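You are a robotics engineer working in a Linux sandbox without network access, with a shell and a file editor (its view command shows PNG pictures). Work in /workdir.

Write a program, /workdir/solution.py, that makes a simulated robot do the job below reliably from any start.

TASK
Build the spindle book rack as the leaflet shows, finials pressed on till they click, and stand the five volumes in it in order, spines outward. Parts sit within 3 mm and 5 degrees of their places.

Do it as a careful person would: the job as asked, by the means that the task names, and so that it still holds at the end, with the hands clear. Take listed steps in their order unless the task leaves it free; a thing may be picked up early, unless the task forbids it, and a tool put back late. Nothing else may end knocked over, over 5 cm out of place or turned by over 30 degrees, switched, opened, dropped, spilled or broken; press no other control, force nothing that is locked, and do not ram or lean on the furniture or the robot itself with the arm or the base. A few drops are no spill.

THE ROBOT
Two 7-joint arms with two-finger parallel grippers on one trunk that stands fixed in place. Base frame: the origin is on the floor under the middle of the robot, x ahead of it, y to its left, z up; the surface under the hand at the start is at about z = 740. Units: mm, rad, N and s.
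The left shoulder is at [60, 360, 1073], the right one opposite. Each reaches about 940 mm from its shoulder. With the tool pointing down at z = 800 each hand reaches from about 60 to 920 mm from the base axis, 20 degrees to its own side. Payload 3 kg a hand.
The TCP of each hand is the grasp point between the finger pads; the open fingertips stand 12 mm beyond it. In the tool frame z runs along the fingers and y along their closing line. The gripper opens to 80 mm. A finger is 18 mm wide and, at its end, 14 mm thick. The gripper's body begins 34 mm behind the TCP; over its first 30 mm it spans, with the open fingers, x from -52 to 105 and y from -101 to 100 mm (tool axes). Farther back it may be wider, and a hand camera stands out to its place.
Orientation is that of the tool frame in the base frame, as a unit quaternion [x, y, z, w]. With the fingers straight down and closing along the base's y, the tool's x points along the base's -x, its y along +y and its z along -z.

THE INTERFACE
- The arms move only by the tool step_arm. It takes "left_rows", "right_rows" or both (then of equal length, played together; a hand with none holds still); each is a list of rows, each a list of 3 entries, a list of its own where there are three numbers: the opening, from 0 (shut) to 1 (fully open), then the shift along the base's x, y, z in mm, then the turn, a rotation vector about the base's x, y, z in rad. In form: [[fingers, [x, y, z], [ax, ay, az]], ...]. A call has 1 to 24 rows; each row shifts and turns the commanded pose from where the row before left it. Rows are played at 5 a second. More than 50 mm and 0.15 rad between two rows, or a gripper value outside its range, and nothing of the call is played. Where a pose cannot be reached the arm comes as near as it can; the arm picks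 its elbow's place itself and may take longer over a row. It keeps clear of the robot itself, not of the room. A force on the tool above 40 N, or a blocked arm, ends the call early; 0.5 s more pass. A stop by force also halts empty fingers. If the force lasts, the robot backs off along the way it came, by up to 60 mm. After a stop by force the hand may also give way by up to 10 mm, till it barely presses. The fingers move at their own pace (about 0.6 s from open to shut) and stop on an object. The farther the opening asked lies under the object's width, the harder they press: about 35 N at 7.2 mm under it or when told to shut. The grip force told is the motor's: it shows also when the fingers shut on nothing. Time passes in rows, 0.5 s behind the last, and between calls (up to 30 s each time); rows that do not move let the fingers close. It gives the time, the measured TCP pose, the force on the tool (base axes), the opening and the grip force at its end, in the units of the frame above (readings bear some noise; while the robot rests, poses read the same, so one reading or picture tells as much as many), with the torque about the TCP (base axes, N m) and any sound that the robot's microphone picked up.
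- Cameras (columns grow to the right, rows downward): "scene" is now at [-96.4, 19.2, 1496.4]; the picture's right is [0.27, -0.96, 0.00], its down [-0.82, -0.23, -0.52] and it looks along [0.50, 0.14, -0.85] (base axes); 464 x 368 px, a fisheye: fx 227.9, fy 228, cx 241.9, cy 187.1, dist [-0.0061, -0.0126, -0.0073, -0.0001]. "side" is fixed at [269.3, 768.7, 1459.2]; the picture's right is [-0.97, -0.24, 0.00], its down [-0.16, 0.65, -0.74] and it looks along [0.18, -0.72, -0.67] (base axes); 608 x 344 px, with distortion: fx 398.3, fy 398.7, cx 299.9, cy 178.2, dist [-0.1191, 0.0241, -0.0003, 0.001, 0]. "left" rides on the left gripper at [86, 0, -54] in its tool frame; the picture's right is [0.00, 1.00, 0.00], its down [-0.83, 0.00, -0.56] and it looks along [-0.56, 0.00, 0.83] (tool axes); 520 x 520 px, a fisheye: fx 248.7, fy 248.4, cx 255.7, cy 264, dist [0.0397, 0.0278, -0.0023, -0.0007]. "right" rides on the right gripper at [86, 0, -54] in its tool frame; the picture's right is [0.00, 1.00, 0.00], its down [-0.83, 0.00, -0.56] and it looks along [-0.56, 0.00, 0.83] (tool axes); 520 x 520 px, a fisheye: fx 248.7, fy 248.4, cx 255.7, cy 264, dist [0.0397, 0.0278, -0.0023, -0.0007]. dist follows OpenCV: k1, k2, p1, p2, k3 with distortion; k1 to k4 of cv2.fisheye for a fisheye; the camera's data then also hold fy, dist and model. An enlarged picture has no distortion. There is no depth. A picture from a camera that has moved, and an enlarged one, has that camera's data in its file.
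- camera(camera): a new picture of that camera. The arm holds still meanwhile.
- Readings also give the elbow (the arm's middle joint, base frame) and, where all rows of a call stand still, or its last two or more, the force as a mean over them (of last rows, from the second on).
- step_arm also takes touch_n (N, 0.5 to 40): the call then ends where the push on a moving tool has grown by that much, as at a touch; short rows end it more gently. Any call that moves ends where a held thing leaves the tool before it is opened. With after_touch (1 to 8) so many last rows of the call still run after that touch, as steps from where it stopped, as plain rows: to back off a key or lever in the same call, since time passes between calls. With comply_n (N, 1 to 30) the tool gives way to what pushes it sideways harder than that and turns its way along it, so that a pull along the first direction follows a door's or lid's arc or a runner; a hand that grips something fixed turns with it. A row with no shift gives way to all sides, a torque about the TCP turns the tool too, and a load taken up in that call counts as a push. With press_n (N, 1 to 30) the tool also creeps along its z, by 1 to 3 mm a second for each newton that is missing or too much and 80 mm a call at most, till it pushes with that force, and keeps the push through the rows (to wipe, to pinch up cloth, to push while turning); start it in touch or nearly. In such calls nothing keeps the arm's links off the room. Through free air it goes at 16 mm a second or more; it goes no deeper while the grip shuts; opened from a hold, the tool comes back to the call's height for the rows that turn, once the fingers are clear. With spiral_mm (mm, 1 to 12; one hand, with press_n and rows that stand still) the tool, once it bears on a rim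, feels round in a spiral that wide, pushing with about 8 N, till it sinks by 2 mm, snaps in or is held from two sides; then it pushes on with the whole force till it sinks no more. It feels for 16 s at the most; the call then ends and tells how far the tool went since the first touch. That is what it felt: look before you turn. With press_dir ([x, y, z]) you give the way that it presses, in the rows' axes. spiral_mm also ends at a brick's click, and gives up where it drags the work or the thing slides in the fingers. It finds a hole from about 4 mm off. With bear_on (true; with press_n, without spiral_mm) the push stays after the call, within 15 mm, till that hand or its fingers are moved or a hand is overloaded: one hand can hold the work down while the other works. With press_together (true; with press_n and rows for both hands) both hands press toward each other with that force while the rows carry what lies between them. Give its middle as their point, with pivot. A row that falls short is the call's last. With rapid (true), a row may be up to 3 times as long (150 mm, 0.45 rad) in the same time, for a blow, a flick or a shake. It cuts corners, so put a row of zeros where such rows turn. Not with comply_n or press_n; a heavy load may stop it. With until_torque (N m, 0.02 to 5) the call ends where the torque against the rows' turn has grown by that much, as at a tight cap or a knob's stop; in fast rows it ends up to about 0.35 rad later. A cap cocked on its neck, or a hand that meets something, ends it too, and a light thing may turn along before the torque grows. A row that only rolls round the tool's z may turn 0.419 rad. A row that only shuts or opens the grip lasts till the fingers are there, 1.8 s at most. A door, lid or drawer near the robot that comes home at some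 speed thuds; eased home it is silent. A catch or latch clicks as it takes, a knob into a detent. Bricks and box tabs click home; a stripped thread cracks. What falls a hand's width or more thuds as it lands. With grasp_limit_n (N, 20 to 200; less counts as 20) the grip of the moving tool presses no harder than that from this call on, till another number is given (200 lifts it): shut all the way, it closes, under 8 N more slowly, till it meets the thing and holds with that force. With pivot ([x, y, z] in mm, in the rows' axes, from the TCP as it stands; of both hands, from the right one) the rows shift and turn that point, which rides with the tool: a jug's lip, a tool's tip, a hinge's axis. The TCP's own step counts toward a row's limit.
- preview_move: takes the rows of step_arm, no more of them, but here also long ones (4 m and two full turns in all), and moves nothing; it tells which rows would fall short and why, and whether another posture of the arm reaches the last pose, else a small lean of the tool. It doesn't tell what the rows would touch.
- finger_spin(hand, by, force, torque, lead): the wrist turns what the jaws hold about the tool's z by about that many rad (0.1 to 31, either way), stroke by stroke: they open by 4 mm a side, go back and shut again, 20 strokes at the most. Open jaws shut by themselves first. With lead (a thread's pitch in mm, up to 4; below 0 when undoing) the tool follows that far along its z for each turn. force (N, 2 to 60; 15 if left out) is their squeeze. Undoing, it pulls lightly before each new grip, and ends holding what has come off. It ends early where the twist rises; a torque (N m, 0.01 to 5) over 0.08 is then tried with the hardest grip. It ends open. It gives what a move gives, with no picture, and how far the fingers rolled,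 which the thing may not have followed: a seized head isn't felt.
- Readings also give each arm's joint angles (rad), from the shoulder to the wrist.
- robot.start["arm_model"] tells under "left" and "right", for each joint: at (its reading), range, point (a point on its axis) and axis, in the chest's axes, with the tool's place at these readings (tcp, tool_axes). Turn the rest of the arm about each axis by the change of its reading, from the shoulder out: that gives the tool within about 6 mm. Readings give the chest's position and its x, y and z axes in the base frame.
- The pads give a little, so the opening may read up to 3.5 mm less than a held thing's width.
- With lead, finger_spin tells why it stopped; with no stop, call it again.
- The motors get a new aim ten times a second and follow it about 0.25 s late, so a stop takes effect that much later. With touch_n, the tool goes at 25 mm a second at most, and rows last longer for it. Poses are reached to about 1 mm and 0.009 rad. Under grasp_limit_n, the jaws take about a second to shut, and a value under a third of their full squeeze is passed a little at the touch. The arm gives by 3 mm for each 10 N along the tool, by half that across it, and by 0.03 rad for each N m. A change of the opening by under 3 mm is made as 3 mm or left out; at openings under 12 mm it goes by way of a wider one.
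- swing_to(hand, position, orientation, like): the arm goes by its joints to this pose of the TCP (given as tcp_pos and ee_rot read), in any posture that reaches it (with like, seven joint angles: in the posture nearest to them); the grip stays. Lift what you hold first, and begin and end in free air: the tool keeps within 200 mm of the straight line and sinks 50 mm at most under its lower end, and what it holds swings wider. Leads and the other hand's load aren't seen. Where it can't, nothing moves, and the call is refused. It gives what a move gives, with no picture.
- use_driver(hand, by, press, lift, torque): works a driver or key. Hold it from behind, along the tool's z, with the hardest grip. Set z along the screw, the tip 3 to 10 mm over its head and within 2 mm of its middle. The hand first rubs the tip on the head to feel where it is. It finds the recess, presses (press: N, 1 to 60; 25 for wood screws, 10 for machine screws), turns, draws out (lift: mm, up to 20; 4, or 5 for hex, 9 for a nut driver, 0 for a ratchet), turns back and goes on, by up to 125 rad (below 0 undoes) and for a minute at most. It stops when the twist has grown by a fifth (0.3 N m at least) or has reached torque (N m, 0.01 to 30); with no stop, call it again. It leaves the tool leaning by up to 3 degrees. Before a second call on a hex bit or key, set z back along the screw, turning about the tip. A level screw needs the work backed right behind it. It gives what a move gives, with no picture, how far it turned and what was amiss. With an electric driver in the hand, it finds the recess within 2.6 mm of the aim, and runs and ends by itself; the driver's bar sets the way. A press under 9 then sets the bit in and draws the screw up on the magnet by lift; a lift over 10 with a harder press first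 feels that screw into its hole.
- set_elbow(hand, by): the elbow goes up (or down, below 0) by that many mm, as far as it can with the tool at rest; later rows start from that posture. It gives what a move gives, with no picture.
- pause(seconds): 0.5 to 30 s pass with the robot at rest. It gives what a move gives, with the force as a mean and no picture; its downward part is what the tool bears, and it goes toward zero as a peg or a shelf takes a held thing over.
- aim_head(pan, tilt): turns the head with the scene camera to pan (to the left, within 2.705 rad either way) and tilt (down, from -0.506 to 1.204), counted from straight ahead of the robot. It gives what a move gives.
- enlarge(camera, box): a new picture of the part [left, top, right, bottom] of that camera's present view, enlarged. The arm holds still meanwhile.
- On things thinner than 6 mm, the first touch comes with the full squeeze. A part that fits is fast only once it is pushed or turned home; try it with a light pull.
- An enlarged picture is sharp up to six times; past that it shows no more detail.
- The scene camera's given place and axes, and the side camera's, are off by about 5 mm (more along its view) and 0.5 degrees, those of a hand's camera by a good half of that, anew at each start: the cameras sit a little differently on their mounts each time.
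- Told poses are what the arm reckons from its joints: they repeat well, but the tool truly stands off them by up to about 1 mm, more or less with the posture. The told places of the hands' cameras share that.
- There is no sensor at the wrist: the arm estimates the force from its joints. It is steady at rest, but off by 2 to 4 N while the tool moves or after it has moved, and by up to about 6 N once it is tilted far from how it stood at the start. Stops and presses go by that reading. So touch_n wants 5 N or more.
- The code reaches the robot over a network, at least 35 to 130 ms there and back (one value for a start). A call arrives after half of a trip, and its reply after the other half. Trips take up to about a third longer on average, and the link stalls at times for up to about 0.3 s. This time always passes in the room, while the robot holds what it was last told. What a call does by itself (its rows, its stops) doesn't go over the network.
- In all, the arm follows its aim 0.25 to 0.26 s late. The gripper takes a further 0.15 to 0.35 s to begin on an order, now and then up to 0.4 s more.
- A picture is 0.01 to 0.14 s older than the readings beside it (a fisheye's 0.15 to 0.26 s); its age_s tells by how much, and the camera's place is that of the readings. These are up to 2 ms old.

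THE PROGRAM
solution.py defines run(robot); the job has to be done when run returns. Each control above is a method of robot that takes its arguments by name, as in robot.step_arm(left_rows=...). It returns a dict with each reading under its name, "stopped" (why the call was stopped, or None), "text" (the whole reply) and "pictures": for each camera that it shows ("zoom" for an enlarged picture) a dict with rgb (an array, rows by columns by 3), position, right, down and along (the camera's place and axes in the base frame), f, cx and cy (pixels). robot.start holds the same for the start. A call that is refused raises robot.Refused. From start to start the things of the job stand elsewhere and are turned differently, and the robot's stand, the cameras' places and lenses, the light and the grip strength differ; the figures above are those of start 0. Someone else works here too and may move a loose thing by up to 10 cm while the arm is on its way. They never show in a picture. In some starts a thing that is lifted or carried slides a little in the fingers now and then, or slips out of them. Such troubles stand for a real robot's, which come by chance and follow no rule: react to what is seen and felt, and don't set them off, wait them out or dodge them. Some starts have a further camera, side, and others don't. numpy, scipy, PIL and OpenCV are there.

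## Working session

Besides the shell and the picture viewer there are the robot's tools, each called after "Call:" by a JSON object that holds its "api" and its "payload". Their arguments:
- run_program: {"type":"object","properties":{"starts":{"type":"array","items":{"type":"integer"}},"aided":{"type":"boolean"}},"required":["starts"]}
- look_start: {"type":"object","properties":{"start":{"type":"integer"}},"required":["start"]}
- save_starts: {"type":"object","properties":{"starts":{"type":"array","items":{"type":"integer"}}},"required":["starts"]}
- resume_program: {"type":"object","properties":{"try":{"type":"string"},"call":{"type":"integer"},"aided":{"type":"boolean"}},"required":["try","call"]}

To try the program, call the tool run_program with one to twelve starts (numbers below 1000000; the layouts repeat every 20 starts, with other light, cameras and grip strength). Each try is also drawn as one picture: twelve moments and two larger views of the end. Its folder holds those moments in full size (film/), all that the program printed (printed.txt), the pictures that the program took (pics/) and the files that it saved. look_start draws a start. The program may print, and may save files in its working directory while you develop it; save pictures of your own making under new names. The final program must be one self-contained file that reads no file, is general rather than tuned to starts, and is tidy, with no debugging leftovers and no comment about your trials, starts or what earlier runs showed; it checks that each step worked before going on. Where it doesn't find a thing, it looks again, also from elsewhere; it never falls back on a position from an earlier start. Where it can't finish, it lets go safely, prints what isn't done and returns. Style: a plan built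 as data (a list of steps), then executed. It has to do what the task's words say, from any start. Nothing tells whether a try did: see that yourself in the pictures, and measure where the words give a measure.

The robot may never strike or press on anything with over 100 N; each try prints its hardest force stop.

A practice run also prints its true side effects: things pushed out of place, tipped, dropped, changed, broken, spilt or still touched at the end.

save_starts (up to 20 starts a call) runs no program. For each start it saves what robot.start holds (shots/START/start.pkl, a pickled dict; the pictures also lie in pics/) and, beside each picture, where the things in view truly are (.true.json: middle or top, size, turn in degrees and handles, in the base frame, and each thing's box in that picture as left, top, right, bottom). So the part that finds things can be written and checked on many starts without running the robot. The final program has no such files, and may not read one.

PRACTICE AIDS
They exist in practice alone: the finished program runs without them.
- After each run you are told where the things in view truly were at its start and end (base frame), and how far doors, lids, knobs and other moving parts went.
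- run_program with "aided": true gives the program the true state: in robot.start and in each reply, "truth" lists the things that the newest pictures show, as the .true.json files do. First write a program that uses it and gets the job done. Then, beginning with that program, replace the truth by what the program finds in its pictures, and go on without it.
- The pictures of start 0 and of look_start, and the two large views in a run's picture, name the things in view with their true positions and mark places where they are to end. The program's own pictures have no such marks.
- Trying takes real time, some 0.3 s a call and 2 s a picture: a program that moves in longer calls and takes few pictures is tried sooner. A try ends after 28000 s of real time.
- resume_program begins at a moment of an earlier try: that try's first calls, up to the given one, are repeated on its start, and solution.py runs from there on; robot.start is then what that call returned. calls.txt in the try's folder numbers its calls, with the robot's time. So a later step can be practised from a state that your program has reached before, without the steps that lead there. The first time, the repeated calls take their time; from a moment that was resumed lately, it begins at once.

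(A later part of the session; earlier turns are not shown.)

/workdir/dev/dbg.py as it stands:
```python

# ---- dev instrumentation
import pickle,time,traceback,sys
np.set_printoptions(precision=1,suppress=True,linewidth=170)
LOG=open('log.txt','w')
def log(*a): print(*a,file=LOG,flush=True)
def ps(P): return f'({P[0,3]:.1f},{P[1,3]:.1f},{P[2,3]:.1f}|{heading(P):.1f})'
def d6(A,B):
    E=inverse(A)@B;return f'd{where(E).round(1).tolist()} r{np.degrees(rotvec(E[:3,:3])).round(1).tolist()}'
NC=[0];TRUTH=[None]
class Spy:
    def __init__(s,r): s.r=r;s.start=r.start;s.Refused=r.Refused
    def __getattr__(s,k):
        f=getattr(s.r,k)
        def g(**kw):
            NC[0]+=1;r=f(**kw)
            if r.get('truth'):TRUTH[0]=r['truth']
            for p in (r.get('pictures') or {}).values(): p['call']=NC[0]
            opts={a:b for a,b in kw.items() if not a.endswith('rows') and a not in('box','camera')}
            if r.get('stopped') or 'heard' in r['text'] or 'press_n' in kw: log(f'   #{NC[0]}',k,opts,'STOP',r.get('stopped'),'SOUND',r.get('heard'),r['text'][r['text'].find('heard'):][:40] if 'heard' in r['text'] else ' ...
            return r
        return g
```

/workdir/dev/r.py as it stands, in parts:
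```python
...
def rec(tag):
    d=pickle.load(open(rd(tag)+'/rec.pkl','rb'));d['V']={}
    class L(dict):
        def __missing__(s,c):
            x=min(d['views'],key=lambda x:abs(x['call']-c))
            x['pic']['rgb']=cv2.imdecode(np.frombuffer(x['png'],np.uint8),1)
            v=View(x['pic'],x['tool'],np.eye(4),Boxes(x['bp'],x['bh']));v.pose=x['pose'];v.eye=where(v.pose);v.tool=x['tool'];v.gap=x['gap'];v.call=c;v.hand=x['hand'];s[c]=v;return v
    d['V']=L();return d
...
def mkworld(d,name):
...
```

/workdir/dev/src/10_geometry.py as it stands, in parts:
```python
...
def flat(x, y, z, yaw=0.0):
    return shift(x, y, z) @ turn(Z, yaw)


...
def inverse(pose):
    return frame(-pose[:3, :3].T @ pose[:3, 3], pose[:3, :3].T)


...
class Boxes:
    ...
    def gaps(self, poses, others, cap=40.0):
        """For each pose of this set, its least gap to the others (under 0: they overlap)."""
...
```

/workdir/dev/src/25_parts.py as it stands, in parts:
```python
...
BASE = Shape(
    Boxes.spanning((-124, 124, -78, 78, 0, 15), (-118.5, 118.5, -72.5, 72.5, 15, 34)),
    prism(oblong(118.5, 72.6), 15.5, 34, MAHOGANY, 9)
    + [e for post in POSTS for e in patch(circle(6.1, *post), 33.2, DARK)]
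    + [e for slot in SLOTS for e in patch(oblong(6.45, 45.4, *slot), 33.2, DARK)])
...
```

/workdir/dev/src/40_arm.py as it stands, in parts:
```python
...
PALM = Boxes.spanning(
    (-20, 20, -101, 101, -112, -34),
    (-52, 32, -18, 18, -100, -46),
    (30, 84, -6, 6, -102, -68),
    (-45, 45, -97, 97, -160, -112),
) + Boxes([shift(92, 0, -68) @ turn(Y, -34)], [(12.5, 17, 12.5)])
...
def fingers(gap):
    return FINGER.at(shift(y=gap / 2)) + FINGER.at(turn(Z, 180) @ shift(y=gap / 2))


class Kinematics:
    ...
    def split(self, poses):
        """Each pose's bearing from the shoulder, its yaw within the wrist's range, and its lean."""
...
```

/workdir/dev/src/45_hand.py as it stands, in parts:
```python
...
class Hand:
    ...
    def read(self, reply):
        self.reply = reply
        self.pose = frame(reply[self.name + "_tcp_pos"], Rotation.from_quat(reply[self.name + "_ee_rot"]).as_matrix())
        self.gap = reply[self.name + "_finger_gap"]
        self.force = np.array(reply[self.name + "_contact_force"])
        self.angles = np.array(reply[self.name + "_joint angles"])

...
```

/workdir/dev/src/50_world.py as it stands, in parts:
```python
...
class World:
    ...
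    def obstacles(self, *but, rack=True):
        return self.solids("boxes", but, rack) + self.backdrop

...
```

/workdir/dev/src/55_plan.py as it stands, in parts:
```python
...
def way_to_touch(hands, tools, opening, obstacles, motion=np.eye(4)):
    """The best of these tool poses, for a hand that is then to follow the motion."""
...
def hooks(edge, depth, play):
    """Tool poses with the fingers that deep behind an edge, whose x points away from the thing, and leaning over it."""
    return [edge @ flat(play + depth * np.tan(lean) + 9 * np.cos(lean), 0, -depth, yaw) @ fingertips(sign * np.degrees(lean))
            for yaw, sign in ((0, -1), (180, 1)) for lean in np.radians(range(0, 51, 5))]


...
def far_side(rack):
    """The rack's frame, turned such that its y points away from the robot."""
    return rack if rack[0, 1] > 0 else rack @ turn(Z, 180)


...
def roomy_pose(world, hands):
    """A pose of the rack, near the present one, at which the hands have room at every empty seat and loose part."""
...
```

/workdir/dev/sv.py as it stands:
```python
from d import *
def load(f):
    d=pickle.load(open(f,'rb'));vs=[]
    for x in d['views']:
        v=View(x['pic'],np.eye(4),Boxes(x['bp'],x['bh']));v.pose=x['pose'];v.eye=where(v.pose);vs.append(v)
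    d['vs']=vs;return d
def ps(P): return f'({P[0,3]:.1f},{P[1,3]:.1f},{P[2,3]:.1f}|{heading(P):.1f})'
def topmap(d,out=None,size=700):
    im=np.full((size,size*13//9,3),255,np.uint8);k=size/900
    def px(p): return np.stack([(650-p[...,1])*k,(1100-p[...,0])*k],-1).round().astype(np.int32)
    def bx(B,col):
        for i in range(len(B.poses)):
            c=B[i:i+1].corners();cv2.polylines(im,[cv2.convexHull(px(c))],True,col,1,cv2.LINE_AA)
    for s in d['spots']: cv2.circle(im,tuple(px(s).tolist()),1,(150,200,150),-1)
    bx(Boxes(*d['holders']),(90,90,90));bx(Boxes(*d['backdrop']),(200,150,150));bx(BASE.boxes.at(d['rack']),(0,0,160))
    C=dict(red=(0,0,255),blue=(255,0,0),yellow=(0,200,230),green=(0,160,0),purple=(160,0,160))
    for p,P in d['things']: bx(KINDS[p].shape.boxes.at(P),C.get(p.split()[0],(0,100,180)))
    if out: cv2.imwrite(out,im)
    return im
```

```bash
cd /workdir; cat dev/src/40_arm* | head -40; cat dev/ed.py dev/r.py dev/build.sh dev/t_main.py dev/t_go.py; wc dev/dbg.py dev/w.py dev/dry*.py
```

```text
# ---------------------------------------------------------------- the arms

PALM = Boxes.spanning(
    (-20, 20, -101, 101, -112, -34),
    (-52, 32, -18, 18, -100, -46),
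    (30, 84, -6, 6, -102, -68),
    (-45, 45, -97, 97, -160, -112),
) + Boxes([shift(92, 0, -68) @ turn(Y, -34)], [(12.5, 17, 12.5)])


FINGER = (Boxes.spanning((-9, 9, 0, 14.5, -7, 12), (-10.5, 10.5, 12, 27.5, -34, -23))
          + Boxes([shift(0, 16.4, -18.4) @ turn(X, 38)], [(10, 5.5, 10.2)]))


def fingers(gap):
    return FINGER.at(shift(y=gap / 2)) + FINGER.at(turn(Z, 180) @ shift(y=gap / 2))


class Kinematics:
    """The joints of one arm, for finding out beforehand which poses it can take."""

    def __init__(self, model, chest):
        self.zero = np.array(model["at"])
        self.low, self.high = np.array(model["range"]).T
        self.points = np.array(model["point"]) + chest
        self.axes = unit(np.array(model["axis"]))
        self.twists = np.zeros((7, 4, 4))
        self.twists[:, :3, :3] = np.cross(np.eye(3), self.axes[:, None])
        self.twists[:, :3, 3] = np.cross(self.points, self.axes)
        self.tool = frame(np.array(model["tcp"]) + chest,
                          Rotation.from_matrix(np.array(model["tool_axes"]).T).as_matrix())
        self.shoulder = self.points[0]
        self.rest = np.array([0.0, 0.3, 0.0, 1.9, 0.0, 0.94, 0.0])
        self.side = float(np.sign(self.shoulder[1]))

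    def forward(self, angles):
        """Tool poses, and a point on and the direction of each joint's axis."""
        turns = (angles - self.zero).T[..., None, None]
        twists = self.twists[:, None]
        joints = np.eye(4) + np.sin(turns) * twists + (1 - np.cos(turns)) * (twists @ twists)
def sub(p,a,b,n=1):
    import glob
    p=p if '/' in p else glob.glob(f'/workdir/dev/src/{p}*')[0]
    s=open(p).read();assert s.count(a)>=1,(p,a);open(p,'w').write(s.replace(a,b) if n==0 else s.replace(a,b,n))
def between(p,a,b,new):
    import glob
    p=p if '/' in p else glob.glob(f'/workdir/dev/src/{p}*')[0]
    s=open(p).read();i=s.index(a);j=s.index(b,i) if b else len(s);open(p,'w').write(s[:i]+new+s[j:])
from sv import *
import os
def rd(tag):
    g=sorted(glob.glob(f'/workdir/runs/{tag}*'));return g[-1]
def rec(tag):
    d=pickle.load(open(rd(tag)+'/rec.pkl','rb'));d['V']={}
    class L(dict):
        def __missing__(s,c):
            x=min(d['views'],key=lambda x:abs(x['call']-c))
            x['pic']['rgb']=cv2.imdecode(np.frombuffer(x['png'],np.uint8),1)
            v=View(x['pic'],x['tool'],np.eye(4),Boxes(x['bp'],x['bh']));v.pose=x['pose'];v.eye=where(v.pose);v.tool=x['tool'];v.gap=x['gap'];v.call=c;v.hand=x['hand'];s[c]=v;return v
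    d['V']=L();return d
def overlay(d,c,gain=1.4,dots=True):
    im=np.clip(d['V'][c].lens['rgb'][:,:,::-1]*float(gain),0,255).astype(np.uint8).copy();k=0
    for call,who,s,pts,known in d['fits']:
        if call==c:
            col=[(0,255,0),(255,0,255),(0,255,255)][k%3];k+=1
            if dots:
                for p,kn in zip(pts,known): cv2.circle(im,tuple((p*8).round().astype(int).tolist()),8,col if kn else(255,255,0),-1,cv2.LINE_AA,3)
            cv2.putText(im,f'{who} {s:.2f}',(4,16+16*k),0,.5,col)
    cv2.putText(im,f'#{c}',(4,16),0,.55,(255,255,255),2);return im
def mkworld(d,name):
    s=[s for n,s in d['states'] if n==name][-1] if isinstance(name,str) else d['states'][name][1]
    class R:start=d['start']
    W=World();hands=[Hand(R,'right'),Hand(R,'left')]
    W.rack=s['rack'];W.leaflet=s['leaflet'];W.spots=s['spots'];W.backdrop=Boxes(*s['backdrop']);W.__dict__.update(s['extra'])
    W.holders=Shape(Boxes(*s['holders'][0]),s['hedges'],cores=Boxes(*s['holders'][1]))
    W.things=[Thing(p,P,None if k is None else SEATS[k]) for p,P,k in s['things']]
    for h,x in zip(hands,s['hands']): h.mount=x.get('mount',h.mount)
    return W,hands
def wmap(W,size=500): return topmap(dict(spots=W.spots,holders=(W.holders.boxes.poses,W.holders.boxes.halves),backdrop=(W.backdrop.poses,W.backdrop.halves),rack=W.rack,things=[(t.part,t.pose) for t in W.things]),size=size)
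if __name__=='__main__':
    ims=[]
    for a in sys.argv[1:]:
        if '_' in a: d=rec(a)
        elif a.startswith('map'): ims.append(cv2.resize(wmap(mkworld(d,int(a[3:] or -1))[0],720),(520,360),interpolation=cv2.INTER_AREA))
        elif a.endswith('n'): ims.append(overlay(d,int(a[:-1]),dots=False))
        else: ims.append(overlay(d,int(a)))
    mont(ims,'/workdir/tmp/o.png',min(len(ims),3))
#!/bin/bash
# build.sh [tail files]: sources + optional dev tail -> solution.py
cd /workdir; cat dev/src/*.py "$@" > solution.py; python3 -m py_compile solution.py && wc -l solution.py

# ---- dev main
import base64,zlib
def dump_state(job):
    W=job.world
    return dict(call=NC[0],rack=W.rack,leaflet=W.leaflet,things=[(t.part,t.pose,SEATS.index(t.seat) if t.seat else None) for t in W.things],spots=W.spots,
      holders=[(b.poses,b.halves) for b in (W.holders.boxes,W.holders.cores)],hedges=W.holders.edges,backdrop=(W.backdrop.poses,W.backdrop.halves),
      hands=[dict(mount=h.mount,width=h.width,opening=h.opening,held=h.held,load=W.things.index(h.load) if h.load else None) for h in job.hands],
      extra={k:v for k,v in W.__dict__.items() if k not in('rack','leaflet','things','spots','holders','backdrop')})
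def slim(st):
    st={k:v for k,v in st.items() if k not in('text','truth')};st['pictures']={k:{**p,'rgb':np.zeros_like(p['rgb'])} for k,p in st['pictures'].items()};return st
def restore(job,s):
    W=job.world;W.rack=s['rack'];W.leaflet=s['leaflet'];W.spots=s['spots'];W.backdrop=Boxes(*s['backdrop']);W.__dict__.update(s['extra'])
    W.holders=Shape(Boxes(*s['holders'][0]),s['hedges'],cores=Boxes(*s['holders'][1]))
    W.things=[Thing(p,P,None if k is None else SEATS[k]) for p,P,k in s['things']]
    for h,d in zip(job.hands,s['hands']):
        h.width=d.get('width',0);h.mount,h.opening,h.held=d['mount'],d['opening'],d['held'];h.load=None if d['load'] is None else W.things[d['load']]
    NC[0]=s['call']
def short(a):
    if isinstance(a,(Hand,Seat)):return a.name
    if isinstance(a,Thing):return a.part+ps(a.pose)
    if isinstance(a,Way):
        if a.hand is None:return 'NOWAY'
        _,yaw,lean=a.hand.kinematics.split(a.tool);return f'Way[{a.hand.name} c{a.cost:.1f} {where(a.tool).round().tolist()} yaw{yaw:.0f} lean{np.degrees(lean).round().tolist()[:2]} rel{a.release}]'
    if isinstance(a,np.ndarray) and a.shape==(4,4):return ps(a)
    if isinstance(a,Match):return f'M{ps(a.pose)} s{a.support:.2f}'
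    if isinstance(a,(float,np.floating)):return f'{a:.2f}'
    if isinstance(a,(int,str,bool,np.bool_)) or a is None:return str(a)
    if isinstance(a,tuple):return '('+','.join(map(short,a))+')'
    return '.'
DEPTH=[0];VS=[];FITS=[];STATES=[]
def trace(owner,name,after=None):
    f=getattr(owner,name) if owner else globals()[name]
    def g(*a,**k):
        log(' '*DEPTH[0]+f'#{NC[0]} {name}',*[short(x) for x in a if short(x)!='.']);DEPTH[0]+=1;t=time.process_time()
        try: r=f(*a,**k)
        except Trouble as e: log(' '*DEPTH[0]+f'!! {e}');raise
        finally: DEPTH[0]-=1
        t=time.process_time()-t
        if r is not None or after: log(' '*DEPTH[0]+f' ->',short(r),after(r,*a) if after else '',f'({t:.0f}s)' if t>3 and not owner else '')
        return r
    setattr(owner,name,g) if owner else globals().__setitem__(name,g)
def instrument():
    _look=Hand.look
    def look(self,points=None):
        v=_look(self,points);VS.append(dict(pic={**v.lens,'rgb':None},pose=v.pose,bp=v.blinds.poses,bh=v.blinds.halves,call=v.call,tool=v.tool,gap=self.gap,hand=self.name,png=cv2.imencode('.jpg',v.lens['rgb'],[1,97])[1].tobytes()));return v
    Hand.look=look
    _play=Hand.play
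    def play(self,poses,**o):
        a0=self.angles;r=_play(self,poses,**o)
        if poses and not r and (distance(self.pose,poses[-1])>4 or angle(self.pose,poses[-1])>2.5) and not o:
            log(f'   #{NC[0]} OFF',self.name,d6(poses[-1],self.pose),'q',[round(float(x),2) for x in self.angles],'plan',[round(float(x),2) for x in self.kinematics.solve(poses[-1])[0][0]],self.reply['text'][:150].replace('\n',' '))
        return r
    Hand.play=play
    def wrapq(n):
        f=getattr(Hand,n)
        def g(self):
            a=self.angles;P=self.pose;f(self);log(f'   #{NC[0]} {n}',self.name,ps(P),'q',a.round(1).tolist()[:3],'->',self.angles.round(1).tolist()[:3],'plan',self.posture().round(1).tolist()[:3],f'{distance(P,self.pose):.1f}')
        setattr(Hand,n,g)
    wrapq('lift_elbow');wrapq('swing_back')
    _vi=View.__init__
    def vi(self,*a):_vi(self,*a);self.call=NC[0]
    View.__init__=vi
    _fit=fit;_best=best
    def fit2(shape,pose,views,spread,screens=Boxes()):
        m=_fit(shape,pose,views,spread,screens);m.rec=(shape,pose,views,screens)
        if sys._getframe(1).f_code.co_name not in('<genexpr>','<listcomp>','measure_load','refit'): note(m,sys._getframe(1).f_code.co_name)
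        return m
    def best2(ms):
        m=_best(ms)
        if hasattr(m,'rec'):note(m,sys._getframe(1).f_code.co_name)
        return m
    def note(m,who):
        shape,pose,views,screens=m.rec
        if len(views)<3 or who=='measure_pin': log(' '*DEPTH[0]+f'{who[-7:]} @{views[-1].call} s{m.support:.2f}',d6(pose,m.pose))
        v=views[-1];e=moved(shape.outline(apply(inverse(m.pose),v.eye)),m.pose);e=e[v.covers(e[:,0])&~(v.blinds+screens).hide(e[:,0],v.eye)]
        FITS.append((v.call,who,m.support,v.project(e[:,0]).astype(np.float32),e[:,5].any(1)))
    _mr=match_resting
    def match_resting2(shape,pose,views,screens):
        m=_mr(shape,pose,views,screens);m.rec=(shape,pose,views,screens);note(m,'resting');return m
    globals()['match_resting']=match_resting2
    _rf=refit
    def refit2(shape,pose,views,spread,starts,screens=Boxes()):
        m=_rf(shape,pose,views,spread,starts,screens)
        if sys._getframe(1).f_code.co_name!='measure_load':m.rec=(shape,pose,views,screens);note(m,'inspect')
        return m
    globals()['refit']=refit2
    globals()['fit']=fit2;globals()['best']=best2
    def tdiff(name,shape,P):
        c=(shape.boxes.at(P).corners().max(0)+shape.boxes.at(P).corners().min(0))/2
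        ts=[t for t in TRUTH[0] or [] if t['name']==name]
        if not ts:return ''
        t=min(ts,key=lambda t:length(t['centre']-c))
        return f"T{(t['centre']-c).round(1).tolist()} y{wrap(t['yaw']-heading(P),90):.0f} t{t['tilt']}"
    def after(owner,name,g):
        f=getattr(owner,name)
        def h(*a,**k):
            r=f(*a,**k);x=g(*a)
            if x:LOG.seek(LOG.tell()-1);log('',x)
            return r
        setattr(owner,name,h)
    _ml=Hand.measure_load
    def ml(h,v):
        old=h.held;_ml(h,v);shape=h.load.kind.shape
        m=_fit(shape,h.load_pose(),[v],(.01,)*6);m.rec=(shape,h.pose@old,[v],Boxes());note(m,'load')
    Hand.measure_load=ml
    after(Hand,'measure_load',lambda h,*a:tdiff(h.load.part,h.load.kind.shape,h.load_pose()))
    after(Job,'measure_rack',lambda j,*a:tdiff('rack base',BASE,j.world.rack))
    after(Job,'inspect',lambda j,h,seat:tdiff(seat.part,KINDS[seat.part].shape,j.world.rack@seat.pose))
    for n in TRACED:
        if hasattr(Job,n):trace(Job,n,(lambda r,job,hand,*a:f'F{hand.force.round(1).tolist()} gap{hand.gap}') if n in('insert','shelve','push_on') else (lambda r,job,th,way,*a:f'gap{way.hand.gap}') if n=='grasp' else None)
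        elif n in globals():trace(None,n)
TRACED='press shelve set_down push_on survey draw_rack make_room install relocate grasp bring aim insert inspect watch_rack roomy_pose detour press_home recover look_round check slide push tamp'.split()
def begin(robot):
    instrument();spy=Spy(robot);R=globals().get('RESUME')
    if R:
        R=pickle.loads(zlib.decompress(base64.b64decode(R)));now=spy.start;spy.start=R['start']
    job=Job(spy)
    if R:
        restore(job,R['state'])
        for h in job.hands:h.read(now)
    return job
def mark(job,name):
    if job.world.rack is not None: STATES.append((name,dump_state(job)))
def finish(job):
    mark(job,'end')
    vs=VS
    pickle.dump(dict(views=vs,fits=FITS,states=STATES,start=slim(job.robot.start)),open('rec.pkl','wb'))
def verdict(job):
    T=job.robot.camera(camera='scene').get('truth') or [];b=[t for t in T if t['name']=='rack base']
    if not b:return
    B=flat(*b[0]['centre'][:2],TABLE,heading(job.world.rack)+wrap(b[0]['yaw']-heading(job.world.rack),180));out=[]
    for s in SEATS:
        c=apply(B@s.pose,KINDS[s.part].shape.boxes.middle())+(B[:3,1]*-.7 if s in VOLUME_SEATS else 0);ts=[t for t in T if t['name']==s.part]
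        if ts:
            t=min(ts,key=lambda t:length(t['centre']-c));e=length(t['centre']-c)
            log('FINAL',s.name,(B[:3,:3].T@(t['centre']-c)).round(1).tolist(),t['tilt'])
            if e>2.8 or t['tilt']>2:out.append(f"{s.name}:{(B[:3,:3].T@(t['centre']-c)).round(1).tolist()}t{t['tilt']}")
    import resource
    print('off:',*out[:4],len(out),'clicks',sum(h.clicks for h in job.hands),resource.getrusage(0).ru_maxrss//1024,'MB')
TRIES=7
def run(robot):
    job=begin(robot);t=time.time()
    steps=[('survey',Job.survey),('room',Job.make_room)]+[(s.name,Job.install,s) for s in SEATS]+[('withdraw',Job.withdraw)]
    try:
        for name,*f in steps:
            if name==globals().get('UNTIL'):break
            if globals().get('FROM') and name!=FROM and not STATES: continue
            mark(job,name);job.attempt(*f)
    except Exception: log(traceback.format_exc());print(name,traceback.format_exc().split('\n')[-2][-70:])
    finish(job);verdict(job)
  22   75 1073 dev/dbg.py
  22   76 1334 dev/w.py
  85  350 4928 dev/dry.py
 129  501 7335 total
```

```bash
cd /workdir; cat dev/dbg.py dev/t_drop.py dev/t_x.py; ls tries 2>/dev/null | tail -5; ls
```

```text
# ---- dev instrumentation
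import pickle,time,traceback,sys
np.set_printoptions(precision=1,suppress=True,linewidth=170)
LOG=open('log.txt','w')
def log(*a): print(*a,file=LOG,flush=True)
def ps(P): return f'({P[0,3]:.1f},{P[1,3]:.1f},{P[2,3]:.1f}|{heading(P):.1f})'
def d6(A,B):
    E=inverse(A)@B;return f'd{where(E).round(1).tolist()} r{np.degrees(rotvec(E[:3,:3])).round(1).tolist()}'
NC=[0];TRUTH=[None]
class Spy:
    def __init__(s,r): s.r=r;s.start=r.start;s.Refused=r.Refused
    def __getattr__(s,k):
        f=getattr(s.r,k)
        def g(**kw):
            NC[0]+=1;r=f(**kw)
            if r.get('truth'):TRUTH[0]=r['truth']
            for p in (r.get('pictures') or {}).values(): p['call']=NC[0]
            opts={a:b for a,b in kw.items() if not a.endswith('rows') and a not in('box','camera')}
            if r.get('stopped') or 'heard' in r['text'] or 'press_n' in kw: log(f'   #{NC[0]}',k,opts,'STOP',r.get('stopped'),'SOUND',r.get('heard'),r['text'][r['text'].find('heard'):][:40] if 'heard' in r['text'] else '')
            return r
        return g
# dev: lets parts go on their way, to see how they land
DROP={}
def dropper(job):
    _play=Hand.play
    def play(h,poses,**o):
        if h.load and DROP.get('at') is not None and len(poses)>8 and not o and sys._getframe(1).f_code.co_name=='move':
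            k=max(1,int(DROP.pop('at')*min(len(poses),22)));rows=h.rows(poses[:k+3][:24]);R=rows[h.name+'_rows']
            for r in R[max(0,k-2):]:r[0]=min(1,(h.width+5)/80)
            P=h.load.kind.shape.boxes.at(poses[k-1]@h.held).middle();h.read(h.robot.step_arm(**rows));h.play([h.pose]);h.robot.pause(seconds=1.5)
            log('DROPPED',h.load.part,'row',k,'of',len(poses),'over',P.round());return 'dropped'
        return _play(h,poses,**o)
    Hand.play=play
TRIES=2
def run(robot):
    job=begin(robot);dropper(job);rng=np.random.default_rng(int(abs(robot.start['right_tcp_pos'][0])*10));out=[]
    try:
        job.attempt(Job.survey);job.attempt(Job.make_room);W=job.world
        for group in (DIVIDER_SEATS,SPINDLE_SEATS,VOLUME_SEATS[:4]):
            drops=rng.choice(4,2,replace=False)
            for k,seat in enumerate(group):
                mark(job,seat.name)
                if k not in drops:
                    if group[0].part=='divider' or k<max(drops): 
                        try: job.place(seat)
                        except Trouble as e:
                            log('skip',e)
                            for h in job.hands:
                                if h.load: h.set_fingers(40);W.things.remove(h.load);h.load=None
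                    continue
                before=job.robot.camera(camera='scene')['truth']
                try:
                    hand=job.fetch(seat);th=hand.load;DROP['at']=rng.uniform(.1,1);job.bring(hand,seat)
                except Trouble as e: log('e',e)
                for h in job.hands:
                    if h.load: W.things.remove(h.load);h.load=None;h.set_fingers(80)
                h=job.hands[0 if group is not VOLUME_SEATS[:4] and 'volume' not in seat.part else 1];h.set_fingers(80);x,y,_=where(W.rack)
                vs=[job.look_from(h,x+dx,y+dy*h.side,1000) for dx,dy in((-20,20),(-130,90),(-10,250))]
                T=job.robot.camera(camera='scene')['truth'];log('LOOK',[v.call for v in vs])
                for t in T:
                    if t['name']!='rack base' and not any(b['name']==t['name'] and length(np.subtract(b['centre'],t['centre']))<6 for b in before):
                        log('LANDED',t['name'],apply(inverse(W.rack),t['centre']).round(),'tilt',t['tilt'],t['foot_top_z'],t['centre'],t['yaw'])
    except Exception: log(traceback.format_exc());print(traceback.format_exc().split('\n')[-2][-70:])
    finish(job)
__pycache__
dev
pics
runs
shots
solution.py
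start0
tmp
```

```bash
cd /workdir; ls runs | sed 's/_.*//' | uniq -c | tail -16 | tr '\n' ' '; echo; cat dev/slips.py | head -30; python3 dev/slips.py 036 037 038 039 040 041 042 044 2>&1 | cut -c1-170 | head -70; cat dev/w.py dev/dry2.sh
```

```text
      1 029       1 030       1 031       1 032       1 033       1 034       1 035       1 036       4 037       1 038       8 039       8 040       5 041       1 042       8 043      12 044 
import glob,re,sys
for f in sorted(sum((glob.glob(f'/workdir/runs/{a}*/log.txt') for a in sys.argv[1:]),[])):
    out=[];part=''
    for l in open(f):
        m=re.search(r'grasp ([a-z ]+)\(',l)
        if m:part=m[1]
        m=re.search(r'load @(\d+) s([\d.]+) d\[(.*?)\] r\[(.*?)\]',l)
        if m:
            v=[float(x) for x in m[3].split(',')];r=[float(x) for x in m[4].split(',')]
            if sum(x*x for x in v)**.5>3.8 or max(map(abs,r))>7: out.append(f'{part}@{m[1]} {v}{r}')
        if 'held thing left' in l: out.append(f'OUT {part} {l.split()[0]} {re.search(r"row \d+",l)[0]}')
    if out:print(f[-20:-8],*out,sep='\n   ')
037_start100
   OUT divider #205 row 16
037_start102
   long rail@396 [0.9, 0.9, -8.5][-0.1, -4.7, 0.4]
039_start108
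   OUT long rail #385 row 4
039_start111
   divider@254 [-0.2, 1.7, 4.1][0.8, -0.0, 0.0]
   divider@264 [0.0, -6.5, -3.5][-2.7, 0.0, -0.1]
040_start112
   spindle@314 [0.6, -0.4, -14.8][0.2, -0.2, 0.0]
   OUT long rail #344 row 7
   OUT long rail #405 row 6
040_start116
   OUT finial #572 row 16
040_start118
   OUT blue volume #843 row 5
   OUT blue volume #910 row 5
   OUT green volume #1053 row 5
   OUT green volume #1119 row 5
041_start124
   divider@164 [0.1, 3.5, 1.7][1.5, -0.0, 0.2]
   purple volume@897 [0.8, -1.5, -3.9][-0.7, -0.2, 0.1]
041_start136
   spindle@332 [-0.3, -1.2, -20.3][0.4, 0.2, 0.0]
   OUT finial #972 row 4
042_start118
   OUT blue volume #843 row 5
   OUT blue volume #913 row 5
   OUT green volume #1036 row 5
   OUT green volume #1102 row 5
044_start200
   OUT divider #166 row 9
044_start204
   divider@268 [-0.1, 0.0, -17.9][-0.1, 0.0, 0.0]
   OUT spindle #336 row 5
   OUT long rail #500 row 7
   short rail@619 [-2.1, -0.0, -3.2][-0.0, 4.0, -0.2]
044_start206
   OUT red volume #692 row 7
044_start216
   OUT finial #541 row 4
   OUT finial #711 row 15
   OUT finial #805 row 5
# offline worlds built from truth
from d import *
WS=pickle.load(open('/workdir/tmp/worlds.pkl','rb'))
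class Rob: pass
def world(n):
    w=WS[n];r=Rob();r.start=w['start'];hands=[Hand(r,'right'),Hand(r,'left')];W=World();d=w
    W.rack=tp(T(d,'rack base')[0])
    for t in w['truth']:
        if t['name'] in KINDS:W.things.append(Thing(t['name'],tp(t)@turn(Z,90 if t['name']=='short rail' else 0)))
    W.things.append(Thing('purple volume',W.loose('blue volume')[0].pose@shift(-66)))
    def ground(ts,yaw):
        c=np.mean([where(t.pose) for t in ts],0);return flat(c[0],c[1],740,heading(ts[0].pose)+yaw)
    G=W.loose('yellow volume')[0].pose@shift(0,-68,-6)
    W.holders=HOLDERS['divider'][0].at(ground(W.loose('divider'),0))+HOLDERS['spindle'][0].at(ground(W.loose('spindle'),90))+HOLDERS['volume'][0].at(G)
    sx=np.mean([t.pose[0,3] for t in W.loose('spindle')]);Tx=50*round((sx-590)/50)
    ly=np.mean([t.pose[1,3] for t in W.loose('spindle')])+250
    W.leaflet=flat(631+Tx,ly,740);W.backdrop=LEAFLET.boxes.at(W.leaflet)+WALL.boxes.at(W.leaflet@shift(100))
    k=0
    for P in w['fin']:
        if FINIAL.boxes.gaps(P@ON_ITS_SIDE,W.obstacles())[0]>0: W.things.append(Thing('finial',P@ON_ITS_SIDE))
    W.spots=np.array([(x,y) for x in np.arange(300+Tx,700+Tx,30) for y in np.arange(-650,ly+200,30)])
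    return W,hands
#!/bin/bash
cd /workdir/dev;export OMP_NUM_THREADS=1 OPENBLAS_NUM_THREADS=1
echo "$@" | xargs -n 3 -P 2 python3 dry.py 2>&1 | sort -V | cut -c1-${COLS:-250}
```

```bash
cd /workdir; for f in runs/043*/log.txt; do echo $f | cut -c6-18; grep -E "DROPPED|LANDED|LOOK" $f | cut -c1-130 | awk '/DROPPED/{printf "\n  %s", $0; next} /LOOK/{printf " %s", $0; next} {printf "\n      %s", $0}' | grep -B1 LANDED | grep -v '^--'; done | sed 's/DROPPED //; s/LANDED //; s/  */ /g' | cut -c1-120
```

```text
043_start100/
 divider row 12 of 19 over [482. -94. 933.] LOOK [298, 302, 306]
 divider [241. -12. 54.] tilt 0 [756.0, 832.0] [484.0, -117.0, 794.0] -90.0
 spindle row 17 of 21 over [462. 160. 943.] LOOK [401, 405, 409]
 spindle [-40. -28. 73.] tilt 25 [764.0, 861.0] [467.0, 163.0, 813.0] 24.0
043_start103/
 spindle row 21 of 22 over [561. 191. 943.] LOOK [265, 269, 273]
 spindle [-125. 62. 41.] tilt 38 [736.0, 825.0] [568.0, 214.0, 781.0] 21.0
 spindle row 8 of 15 over [ 621. -161. 943.] LOOK [295, 299, 303]
 spindle [281. 132. 31.] tilt 90 [758.0, 784.0] [624.0, -194.0, 771.0] -73.0
 red volume row 16 of 19 over [ 511. 198. 1011.] LOOK [328, 332, 336]
 spindle [-145. 80. 9.] tilt 90 [737.0, 761.0] [586.0, 233.0, 749.0] 85.0
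 red volume [-109. 34. 105.] tilt 0 [774.0, 916.0] [539.0, 199.0, 845.0] -92.0
 yellow volume row 7 of 19 over [ 602. 332. 1011.] LOOK [387, 395, 399]
 red volume [-76. 31. 103.] tilt 26 [774.0, 912.0] [536.0, 166.0, 843.0] -97.0
 blue volume [-31. -7. 106.] tilt 10 [774.0, 918.0] [496.0, 122.0, 846.0] -92.0
 yellow volume [-198. 88. 57.] tilt 54 [746.0, 849.0] [596.0, 286.0, 797.0] -97.0
 green volume [-137. 82. 67.] tilt 42 [746.0, 868.0] [589.0, 226.0, 807.0] -97.0
043_start105/
 divider row 14 of 21 over [685. -52. 933.] LOOK [145, 149, 157]
 divider [131. -46. 39.] tilt 0 [740.0, 816.0] [649.0, -79.0, 778.0] -91.0
 spindle row 13 of 14 over [640. -51. 943.] LOOK [351, 355, 359]
 spindle [ 96. -66. 81.] tilt 0 [774.0, 870.0] [630.0, -45.0, 822.0] 17.0
043_start107/
 divider row 14 of 16 over [486. 123. 933.] LOOK [150, 158, 162]
 divider [-33. -6. 72.] tilt 0 [774.0, 850.0] [488.0, 98.0, 812.0] -91.0
 divider row 14 of 16 over [485. 43. 933.] LOOK [201, 205, 209]
 divider [-82. -8. 40.] tilt 90 [774.0, 786.0] [487.0, 145.0, 780.0] 78.0
 divider [ 18. -22. 52.] tilt 90 [786.0, 798.0] [471.0, 45.0, 792.0] -140.0
 spindle row 12 of 14 over [549. -40. 943.] LOOK [277, 281, 285]
 spindle [202. 55. 9.] tilt 90 [736.0, 761.0] [547.0, -140.0, 749.0] -6.0
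043_start110/
 divider row 10 of 18 over [ 679. -113. 933.] LOOK [131, 135, 139]
 divider [191. 21. 54.] tilt 0 [756.0, 832.0] [680.0, -134.0, 794.0] -92.0 LOOK [154, 158, 162]
 divider [161. 23. 44.] tilt 16 [746.0, 822.0] [685.0, -104.0, 784.0] -90.0
 divider [176. 20. 53.] tilt 23 [756.0, 831.0] [681.0, -119.0, 793.0] -91.0
 yellow volume row 15 of 19 over [ 691. 123. 1011.] LOOK [379, 383, 387]
 yellow volume [-194. -51. 29.] tilt 90 [758.0, 782.0] [638.0, 255.0, 770.0] 82.0
043_start113/
 divider row 15 of 17 over [539. 90. 933.] LOOK [228, 232, 240]
 divider [49. -8. 72.] tilt 0 [774.0, 850.0] [539.0, 61.0, 812.0] -90.0
 red volume row 15 of 19 over [ 559. 250. 1011.] LOOK [380, 384, 388]
 spindle [-95. 56. 69.] tilt 8 [760.0, 858.0] [605.0, 206.0, 809.0] -43.0
 red volume [72. 14. 58.] tilt 90 [786.0, 810.0] [562.0, 39.0, 798.0] 154.0
 green volume [-148. 64. 68.] tilt 41 [746.0, 869.0] [613.0, 259.0, 808.0] -91.0
043_start114/
 divider row 7 of 14 over [ 537. -122. 933.] LOOK [209, 213, 217]
 divider [195. 5. 44.] tilt 16 [746.0, 822.0] [538.0, -112.0, 784.0] -91.0
 spindle row 14 of 21 over [561. 35. 943.] LOOK [295, 299, 303]
 spindle [27. 62. 43.] tilt 90 [772.0, 794.0] [612.0, 49.0, 783.0] -40.0
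 spindle row 12 of 15 over [512. -33. 943.] LOOK [325, 329, 333]
 spindle [139. -22. 31.] tilt 56 [735.0, 806.0] [518.0, -54.0, 771.0] -8.0
 divider [204. 5. 44.] tilt 0 [746.0, 822.0] [538.0, -122.0, 784.0] -91.0
 red volume row 13 of 19 over [ 577. 281. 1011.] LOOK [358, 362, 366]
 red volume [-98. -2. 46.] tilt 90 [774.0, 798.0] [560.0, 180.0, 786.0] -100.0
043_start119/
 divider row 10 of 16 over [468. -44. 933.] LOOK [150, 154, 158]
 divider [172. -23. 22.] tilt 90 [756.0, 768.0] [470.0, -137.0, 762.0] -39.0
 spindle row 11 of 17 over [ 573. -188. 943.] LOOK [313, 317, 325]
 spindle [159. 53. 12.] tilt 83 [735.0, 772.0] [547.0, -123.0, 753.0] -40.0
 green volume row 14 of 18 over [ 509. 54. 1011.] LOOK [473, 477, 481]
 green volume [-176. 49. 51.] tilt 112 [748.0, 836.0] [544.0, 210.0, 792.0] 77.0
```

```bash
cd /workdir; grep -n -A42 "install back rail" runs/044_start215/log.txt | head -60 | cut -c1-150; grep -n "wall\|backdrop" runs/044_start203/log.txt | head; cat dev/dry.py | head -40
```

```text
235:#443 install back rail
236- #443 grasp long rail(718.5,173.2,740.0|106.6) Way[left c5.6 [718.0, 173.0, 754.0] yaw-73 lean[0.0, 0.0] rel0.0]
237-  resting @453 s0.78 d[0.6, -2.0, 0.6] r[0.0, 0.0, 0.2]
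238-  -> None gap17.2 
239- #457 bring left back rail
240-  #459 watch_rack left
241-   load @461 s0.65 d[0.2, -0.1, -1.0] r[-0.1, 0.1, -0.0] T[0.2, -0.6, 0.4] y-0 t0
242-   re_rack @461 s0.65 d[-1.7, 2.0, -0.5] r[0.0, 0.0, 0.4] T[-1.3, -0.6, 0.5] y-1 t0
243-   -> True  
244-  -> Way[left c3.6 [626.0, 170.0, 858.0] yaw-90 lean[-0.0, -0.0] rel12]  
245- #461 aim left back rail Way[left c3.6 [626.0, 170.0, 858.0] yaw-90 lean[-0.0, -0.0] rel12]
246-  load @464 s0.67 d[0.7, -0.1, 0.4] r[-0.0, -0.1, 0.0] T[0.2, -0.9, 0.1] y-0 t0
247-  re_rack @464 s0.61 d[-0.2, -0.0, -0.2] r[0.0, 0.0, 0.1] T[-1.3, -0.7, 0.2] y-1 t0
248-  load @467 s0.64 d[0.1, 0.0, -0.1] r[-0.0, 0.2, 0.0] T[0.3, -0.8, 0.2] y0 t0
249-  re_rack @467 s0.59 d[0.0, 0.1, -0.2] r[0.0, 0.0, 0.0] T[-1.4, -0.7, 0.2] y-1 t0
250- #467 insert left Way[left c3.6 [626.0, 170.0, 858.0] yaw-90 lean[-0.0, -0.0] rel12]
251-  -> True F[0.3, 0.3, 4.7] gap17.2 
252- #471 inspect left back rail
253-  re_rack @473 s0.54 d[0.2, -0.6, -0.4] r[0.0, 0.0, -0.2] T[-0.8, -0.7, 0.4] y-1 t0
254-  inspect @473 s0.76 d[1.0, 0.8, 14.6] r[-4.4, -5.4, 0.2] T[1.2, -0.2, 12.4] y0 t8
255-  -> (1.0,0.8,14.6|0.4)  
256- #473 press back rail
257-  #477 watch_rack left
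258-   re_rack @479 s0.52 d[0.8, -1.8, -0.2] r[0.0, 0.0, -0.1] T[-0.8, -0.7, 0.4] y-1 t0
259-   nd_rack @479 s0.53 d[0.8, -1.9, 0.1] r[0.0, 0.0, -0.1]
260-   -> True  
261-  #479 inspect left back rail
262-   re_rack @481 s0.51 d[-0.1, -0.0, -0.1] r[0.0, 0.0, 0.0] T[1.1, 0.0, 0.1] y-0 t0
263-   inspect @481 s0.69 d[-1.3, 3.1, 10.0] r[-3.6, -6.0, 0.6] T[3.1, 0.5, 12.1] y1 t8
264-   -> (-1.3,3.1,10.0|0.7)  
265-   #483 step_arm {'touch_n': 12} STOP stopped in row 8 (left hand): the force on the tool changed by as much as was asked; the commanded pose now 
266-  #484 inspect left back rail
267-   re_rack @486 s0.51 d[-0.0, 0.1, -0.2] r[0.0, 0.0, -0.0] T[1.0, -0.0, 0.2] y-0 t0
268-   inspect @486 s0.75 d[-0.6, 1.8, 11.9] r[-2.6, -6.5, 0.1] T[3.0, 0.5, 12.2] y1 t8
269-   -> (-0.6,1.8,11.9|0.3)  
270-  -> (-0.6,1.8,11.9|0.3)  
271- !! the back rail does not sit right
272-#486 recover
273:#487 install back rail
274- #487 make_room
275-  #487 roomy_pose
276-   -> (530.0,169.7,739.8|-89.5)  
277-  #487 draw_rack (530.0,169.7,739.8|-89.5)
278-   !! there is no room for the fingers behind the base
279-  !! there is no room for the fingers behind the base
280- !! there is no room for the fingers behind the base
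281-#487 recover
282:#487 install back rail
283- #487 make_room
284-  #487 roomy_pose
285-   -> (530.0,169.7,739.8|-89.5)  
286-  #487 draw_rack (530.0,169.7,739.8|-89.5)
287-   !! there is no room for the fingers behind the base
288-  !! there is no room for the fingers behind the base
289- !! there is no room for the fingers behind the base
290-#487 recover
291:#487 install back rail
292- #487 make_room
293-  #487 roomy_pose
294-   -> (530.0,169.7,739.8|-89.5)  
# dry run of the planner: python3 dry.py SPEC... (layout number, or 'gN' generated, or a run tag)
import time,traceback
from w import *
from sv import ps
from r import rec,mkworld,wmap
class Fake:
    class Refused(Exception):pass
    def __init__(s,start):
        s.start=start;s.P={};s.gap={'left':80.,'right':80.};s.job=None;s.notes=[];s.rows=0
    def reply(s,**k):
        r=dict(stopped=None,text='',**k)
        for n,P in s.P.items(): r.update({n+'_tcp_pos':where(P),n+'_ee_rot':Rotation.from_matrix(P[:3,:3]).as_quat(),n+'_finger_gap':s.gap[n],n+'_contact_force':[0,0,0],n+'_joint angles':np.zeros(7)})
        return r
    def preview_move(s,**k): return dict(text='')
    def pause(s,**k): return s.reply()
    def step_arm(s,left_rows=None,right_rows=None,**o):
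        n='left' if left_rows else 'right';rows=left_rows or right_rows;h=s.job.hands[n=='left'];W=s.job.world;Ps=[]
        for f,d,r in rows:
            if length(np.array(d))>50 or length(np.array(r))>.15: raise s.Refused('row too long')
            P=s.P[n];s.P[n]=frame(where(P)+d,spin(r)@P[:3,:3]);Ps.append(s.P[n]);s.rows+=1
        if f==0 and s.gap[n]!=0 and not h.load:
            near=[t for t in W.things if t.kind.shape.boxes.at(t.pose).distances(where(s.P[n])).min()<6];s.gap[n]=h.width if near else 0
        elif f>0: s.gap[n]=f*80
        if o.get('touch_n')==28:s.P[n]=shift(z=11)@s.P[n]
        Ps=np.array(Ps);who=[x.name for x in traceback.extract_stack() if x.name in('push_on','press','draw_rack','shelve','push')]
        sp=h.kinematics.solve(Ps)[1].min()
        if sp<0: s.notes.append(f'REACH {n} {ps(Ps[-1])} {who}')
        if not who and not o.get('touch_n',99)<9:
            near=[t for t in W.things if t is h.load or t.kind.shape.boxes.at(t.pose).distances(Ps[:,:3,3]).min()<(20 if t.part=='finial' and not t.seat else 8) or t.seat in VOLUME_SEATS and Ps[:,2,3].min()>910]
            g=(PALM+fingers(s.gap[n])).gaps(Ps,W.obstacles(*near)).min()
            if g<-0.5: s.notes.append(f'HIT {g:.0f} {n} {ps(Ps[-1])} {[x.name for x in traceback.extract_stack()][-6:-2]}')
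        return s.reply(heard='snap' if o.get('touch_n')==28 else None)
Hand.strays=lambda s:False
Hand.look=lambda s,p=None:None
class Dry(Job):
    last='REFUSED'
    def sight(s,h,t):pass
    def measure_rack(s,*a,**k):return True
    def watch_rack(s,h):return True
    def measure_pin(s,*a):return True
```

```bash
cd /workdir; cat dev/stats.py | head -20; python3 dev/stats.py 039 040 041 044 | cut -c1-200 | tail -30; grep -h "insert" runs/04[0-4]*/log.txt | grep -o "rel[0-9.]*" | sort | uniq -c
```

```text
import glob,re,sys,numpy as np
np.set_printoptions(precision=1,suppress=True)
S={}
for f in sorted(sum((glob.glob(f'/workdir/runs/{a}*/log.txt') for a in sys.argv[1:]),[])):
    step=''
    for l in open(f):
        m=re.match(r'#\d+ install (.*)',l)
        if m:step=re.search('divider|spindle|rail|finial|volume',m[1])[0]
        m=re.search(r'(re_rack|load|inspect) @(\d+) s([\d.]+) d\[(.*?)\].*T\[(.*?)\]',l)
        if m and step:
            v=[float(x) for x in m[5].split(',')]
            if max(map(abs,v))<8:S.setdefault((m[1],step),[]).append(v+[float(m[3])*10])
for k in sorted(S):
    a=np.array(S[k]);print(k,len(a),'mean',a.mean(0),'sd',a.std(0),'max',np.abs(a).max(0)[:3],'min s',a[:,3].min())
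('inspect', 'divider') 125 mean [1.1 0.2 0.  6.7] sd [0.6 0.6 0.4 0.5] max [2.7 1.5 1.1] min s 5.5
('inspect', 'rail') 131 mean [ 0.2 -0.1  0.3  7.1] sd [1.  0.8 0.7 0.5] max [2.6 1.9 4.8] min s 5.4
('inspect', 'spindle') 123 mean [ 0.5  0.4 -0.   6.1] sd [0.6 0.7 0.5 1. ] max [2.1 2.  1.6] min s 3.8
('inspect', 'volume') 76 mean [ 0.3 -0.  -0.   8.5] sd [1.  1.1 0.7 0.5] max [2.8 3.  1.8] min s 7.5
('load', 'divider') 447 mean [ 0.9  0.  -0.1  6.4] sd [0.7 0.5 0.7 0.8] max [3.2 1.5 6.3] min s 4.3
('load', 'rail') 257 mean [ 0.2  0.  -0.1  7.9] sd [0.7 0.7 1.  0.6] max [2.3 2.6 3.6] min s 5.8
('load', 'spindle') 378 mean [0.2 0.2 0.5 6.2] sd [0.7 0.6 0.8 0.8] max [2.2 1.8 3. ] min s 2.8000000000000003
('load', 'volume') 275 mean [-0.2 -0.2 -0.1  8.3] sd [0.9 0.5 0.6 0.5] max [1.9 1.6 1.7] min s 6.8999999999999995
('re_rack', 'divider') 577 mean [1.  0.3 0.1 7.9] sd [0.6 0.6 0.4 0.7] max [2.9 1.9 1.2] min s 5.300000000000001
('re_rack', 'finial') 205 mean [0.  0.2 0.7 6.7] sd [1.  0.8 0.5 0.6] max [2.9 2.2 2. ] min s 4.9
('re_rack', 'rail') 418 mean [0.1 0.2 0.3 6.4] sd [1.1 0.8 0.4 0.7] max [2.9 2.4 1.4] min s 4.6000000000000005
('re_rack', 'spindle') 505 mean [0.6 0.6 0.2 7. ] sd [0.7 0.9 0.5 0.7] max [3.1 3.1 2.1] min s 5.0
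('re_rack', 'volume') 454 mean [0.4 0.3 0.  6.1] sd [1.  0.6 0.7 0.7] max [2.7 2.6 2.3] min s 4.3
    160 rel1
     12 rel11
     15 rel12
      1 rel4
     76 rel5
      4 rel6
      1 rel7
```

```bash
cd /workdir; python3 - <<'E'
import glob,re,collections
C=collections.defaultdict(list)
for f in sorted(glob.glob('runs/0[34][0-9]*/log.txt')):
    if f[5:8]<'037' or f[5:8]=='043':continue
    L=open(f).read().split('\n');seat=None
    for i,l in enumerate(L):
        m=re.search(r'install (.*)',l)
        if m:seat=m[1]
        if re.search(r'#\d+ insert',l) and 'rail' in seat:
            rel=re.search(r'rel(\S+)\]',l)[1]
            a=[x for x in L[i-4:i] if 'load @' in x];b=[x for x in L[i-4:i] if 're_rack' in x]
            def T(x):
                m=re.search(r'T\[(.*?)\] y(\S+)',x);return [float(v) for v in m[1].split(',')] if m else None
            e=T(a[-1]) and T(b[-1]) and [round(p-q,1) for p,q in zip(T(a[-1]),T(b[-1]))][:2]
            res=[x for x in L[i+1:i+4] if '->' in x][0].split()[1]
            C[seat].append((f[5:17],rel,e,res))
for s,v in C.items():
    print(s,len(v),collections.Counter(x[1] for x in v),[x for x in v if x[3]!='True'])
    import numpy as np
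    E=np.array([x[2] for x in v if x[2]]);print(E.mean(0).round(2),E.std(0).round(2),np.abs(E).max(0))
E
```

```text
back rail 32 Counter({'12': 21, '6': 9, '1': 2}) []
[ 0.63 -0.25] [0.74 0.73] [1.9 1.6]
left rail 30 Counter({'1': 17, '11': 13}) [('040_start118', '11', [-0.5, -0.8], 'False')]
[-0.46 -0.13] [0.77 0.59] [2.1 1.7]
right rail 36 Counter({'1': 24, '11': 12}) [('037_start101', '11', [2.7, -2.3], 'False'), ('037_start101', '11', [3.1, -3.2], 'False'), ('037_start101', '11', [3.2, -3.2], 'False'), ('037_start101', '11', [2.8, -3.1], 'False'), ('037_start101', '11', [3.0, -2.7], 'False'), ('037_start101', '11', [3.2, -3.0], 'False'), ('037_start101', '11', [1.5, -1.4], 'False')]
[ 0.16 -0.76] [1.5  1.09] [3.2 3.2]
```

```bash
cd /workdir/dev; grep -n "!!\|roomy_pose\|draw_rack\|nd_rack" ../runs/044_start208/log.txt | head -12 | cut -c1-140; cat sv.py | head -5; cat d.py | head -8; cat > /tmp/a.py <<'E'
from r import *
for tag,goal in (('044_start208',None),('044_start215',flat(530,169.7,740,-89.5))):
    d=rec(tag);W,hands=mkworld(d,-1)
    print(ps(W.rack),ps(W.leaflet),BASE.boxes.gaps(W.rack,W.backdrop,100))
    if goal is None: goal=roomy_pose(W,hands);print(ps(goal))
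    for depth,play in((13,3),(8,2),(4,1),(3,0)):
        tools=np.array(hooks(far_side(W.rack)@flat(0,72.6,34,90),depth,play))
        g=(PALM+fingers(80)).gaps(tools,W.obstacles(BASE))
        print(depth,play,g.round(0),way_to_touch(hands,tools,80,W.obstacles(BASE),goal@inverse(W.rack)).cost)
E
python3 - < /tmp/a.py
```

```text
3: nd_rack @8 s0.92 d[-0.7, -0.5, 1.1] r[0.0, 0.0, -0.6]
12: #84 roomy_pose
23: #108 draw_rack (698.8,34.0,740.0|-91.3)
28:   nd_rack @121 s0.88 d[0.7, -0.9, -0.7] r[0.0, 0.0, -0.3]
30:  !! the rack is not where it was
31: !! the rack is not where it was
34: #121 roomy_pose
36: #121 draw_rack (699.3,13.7,740.0|-93.2)
37:  !! there is no room for the fingers behind the base
38: !! there is no room for the fingers behind the base
41: #121 roomy_pose
43: #121 draw_rack (699.3,13.7,740.0|-93.2)
from d import *
def load(f):
    d=pickle.load(open(f,'rb'));vs=[]
    for x in d['views']:
        v=View(x['pic'],np.eye(4),Boxes(x['bp'],x['bh']));v.pose=x['pose'];v.eye=where(v.pose);vs.append(v)
import pickle,glob,sys,cv2,numpy as np
exec(''.join(open(f).read() for f in sorted(glob.glob('/workdir/dev/src/*.py'))))
np.set_printoptions(precision=2,suppress=True,linewidth=170)
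def datasets():
    for f in sorted(glob.glob('/workdir/runs/01[01]_*/data.pkl')):
        d=pickle.load(open(f,'rb'));d['n']=int(f.split('start')[1].split('/')[0]);yield d
def T(d,n): return [t for t in d['truth'] if t['name']==n]
def tp(t): return flat(*t['centre'][:2],t['foot_top_z'][0],t['yaw'])
(739.2,11.5,740.0|-93.2) (832.3,31.3,740.1|0.0) [8]
(699.3,13.7,740.0|-93.2)
13 3 [-28. -23. -18. -12.  -7.  -2.  -3.  -3.  -4.  -4.  -6. -55. -62. -62. -53. -43. -33. -25. -16.  -7.  -4.  -6.] inf
8 2 [-26. -21. -15.  -9.  -3.   2.   2.   2.   2.   2.   2. -57. -64. -60. -49. -39. -29. -20. -11.  -1.   2.   2.] 12.48868896518296
4 1 [-25. -19. -13.  -6.   0.   6.   6.   7.   7.   8.   9. -59. -66. -57. -47. -36. -25. -16.  -6.   4.   8.   9.] 9.417382022388718
3 0 [-24. -18. -11.  -5.   2.   7.   8.   9.   9.  10.  11. -60. -66. -56. -45. -34. -24. -14.  -4.   6.  10.  11.] 8.458541614621208
(570.0,170.0,739.8|-89.5) (834.1,168.5,739.5|0.2) [100]
13 3 [-15. -22. -30. -31. -34. -33. -34. -36. -38. -32. -32. -31. -31. -31. -31. -34. -33. -30. -24. -20. -26. -32.] inf
8 2 [-16. -23. -31. -36. -37. -38. -38. -37. -35. -31. -33. -36. -36. -36. -36. -37. -36. -29. -23. -21. -27. -33.] inf
4 1 [-17. -24. -32. -36. -36. -35. -33. -31. -29. -28. -33. -32. -34. -35. -36. -36. -35. -28. -22. -22. -28. -33.] inf
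3 0 [-18. -25. -33. -34. -34. -33. -32. -30. -27. -28. -34. -31. -33. -34. -34. -34. -33. -27. -21. -22. -28. -34.] inf
```

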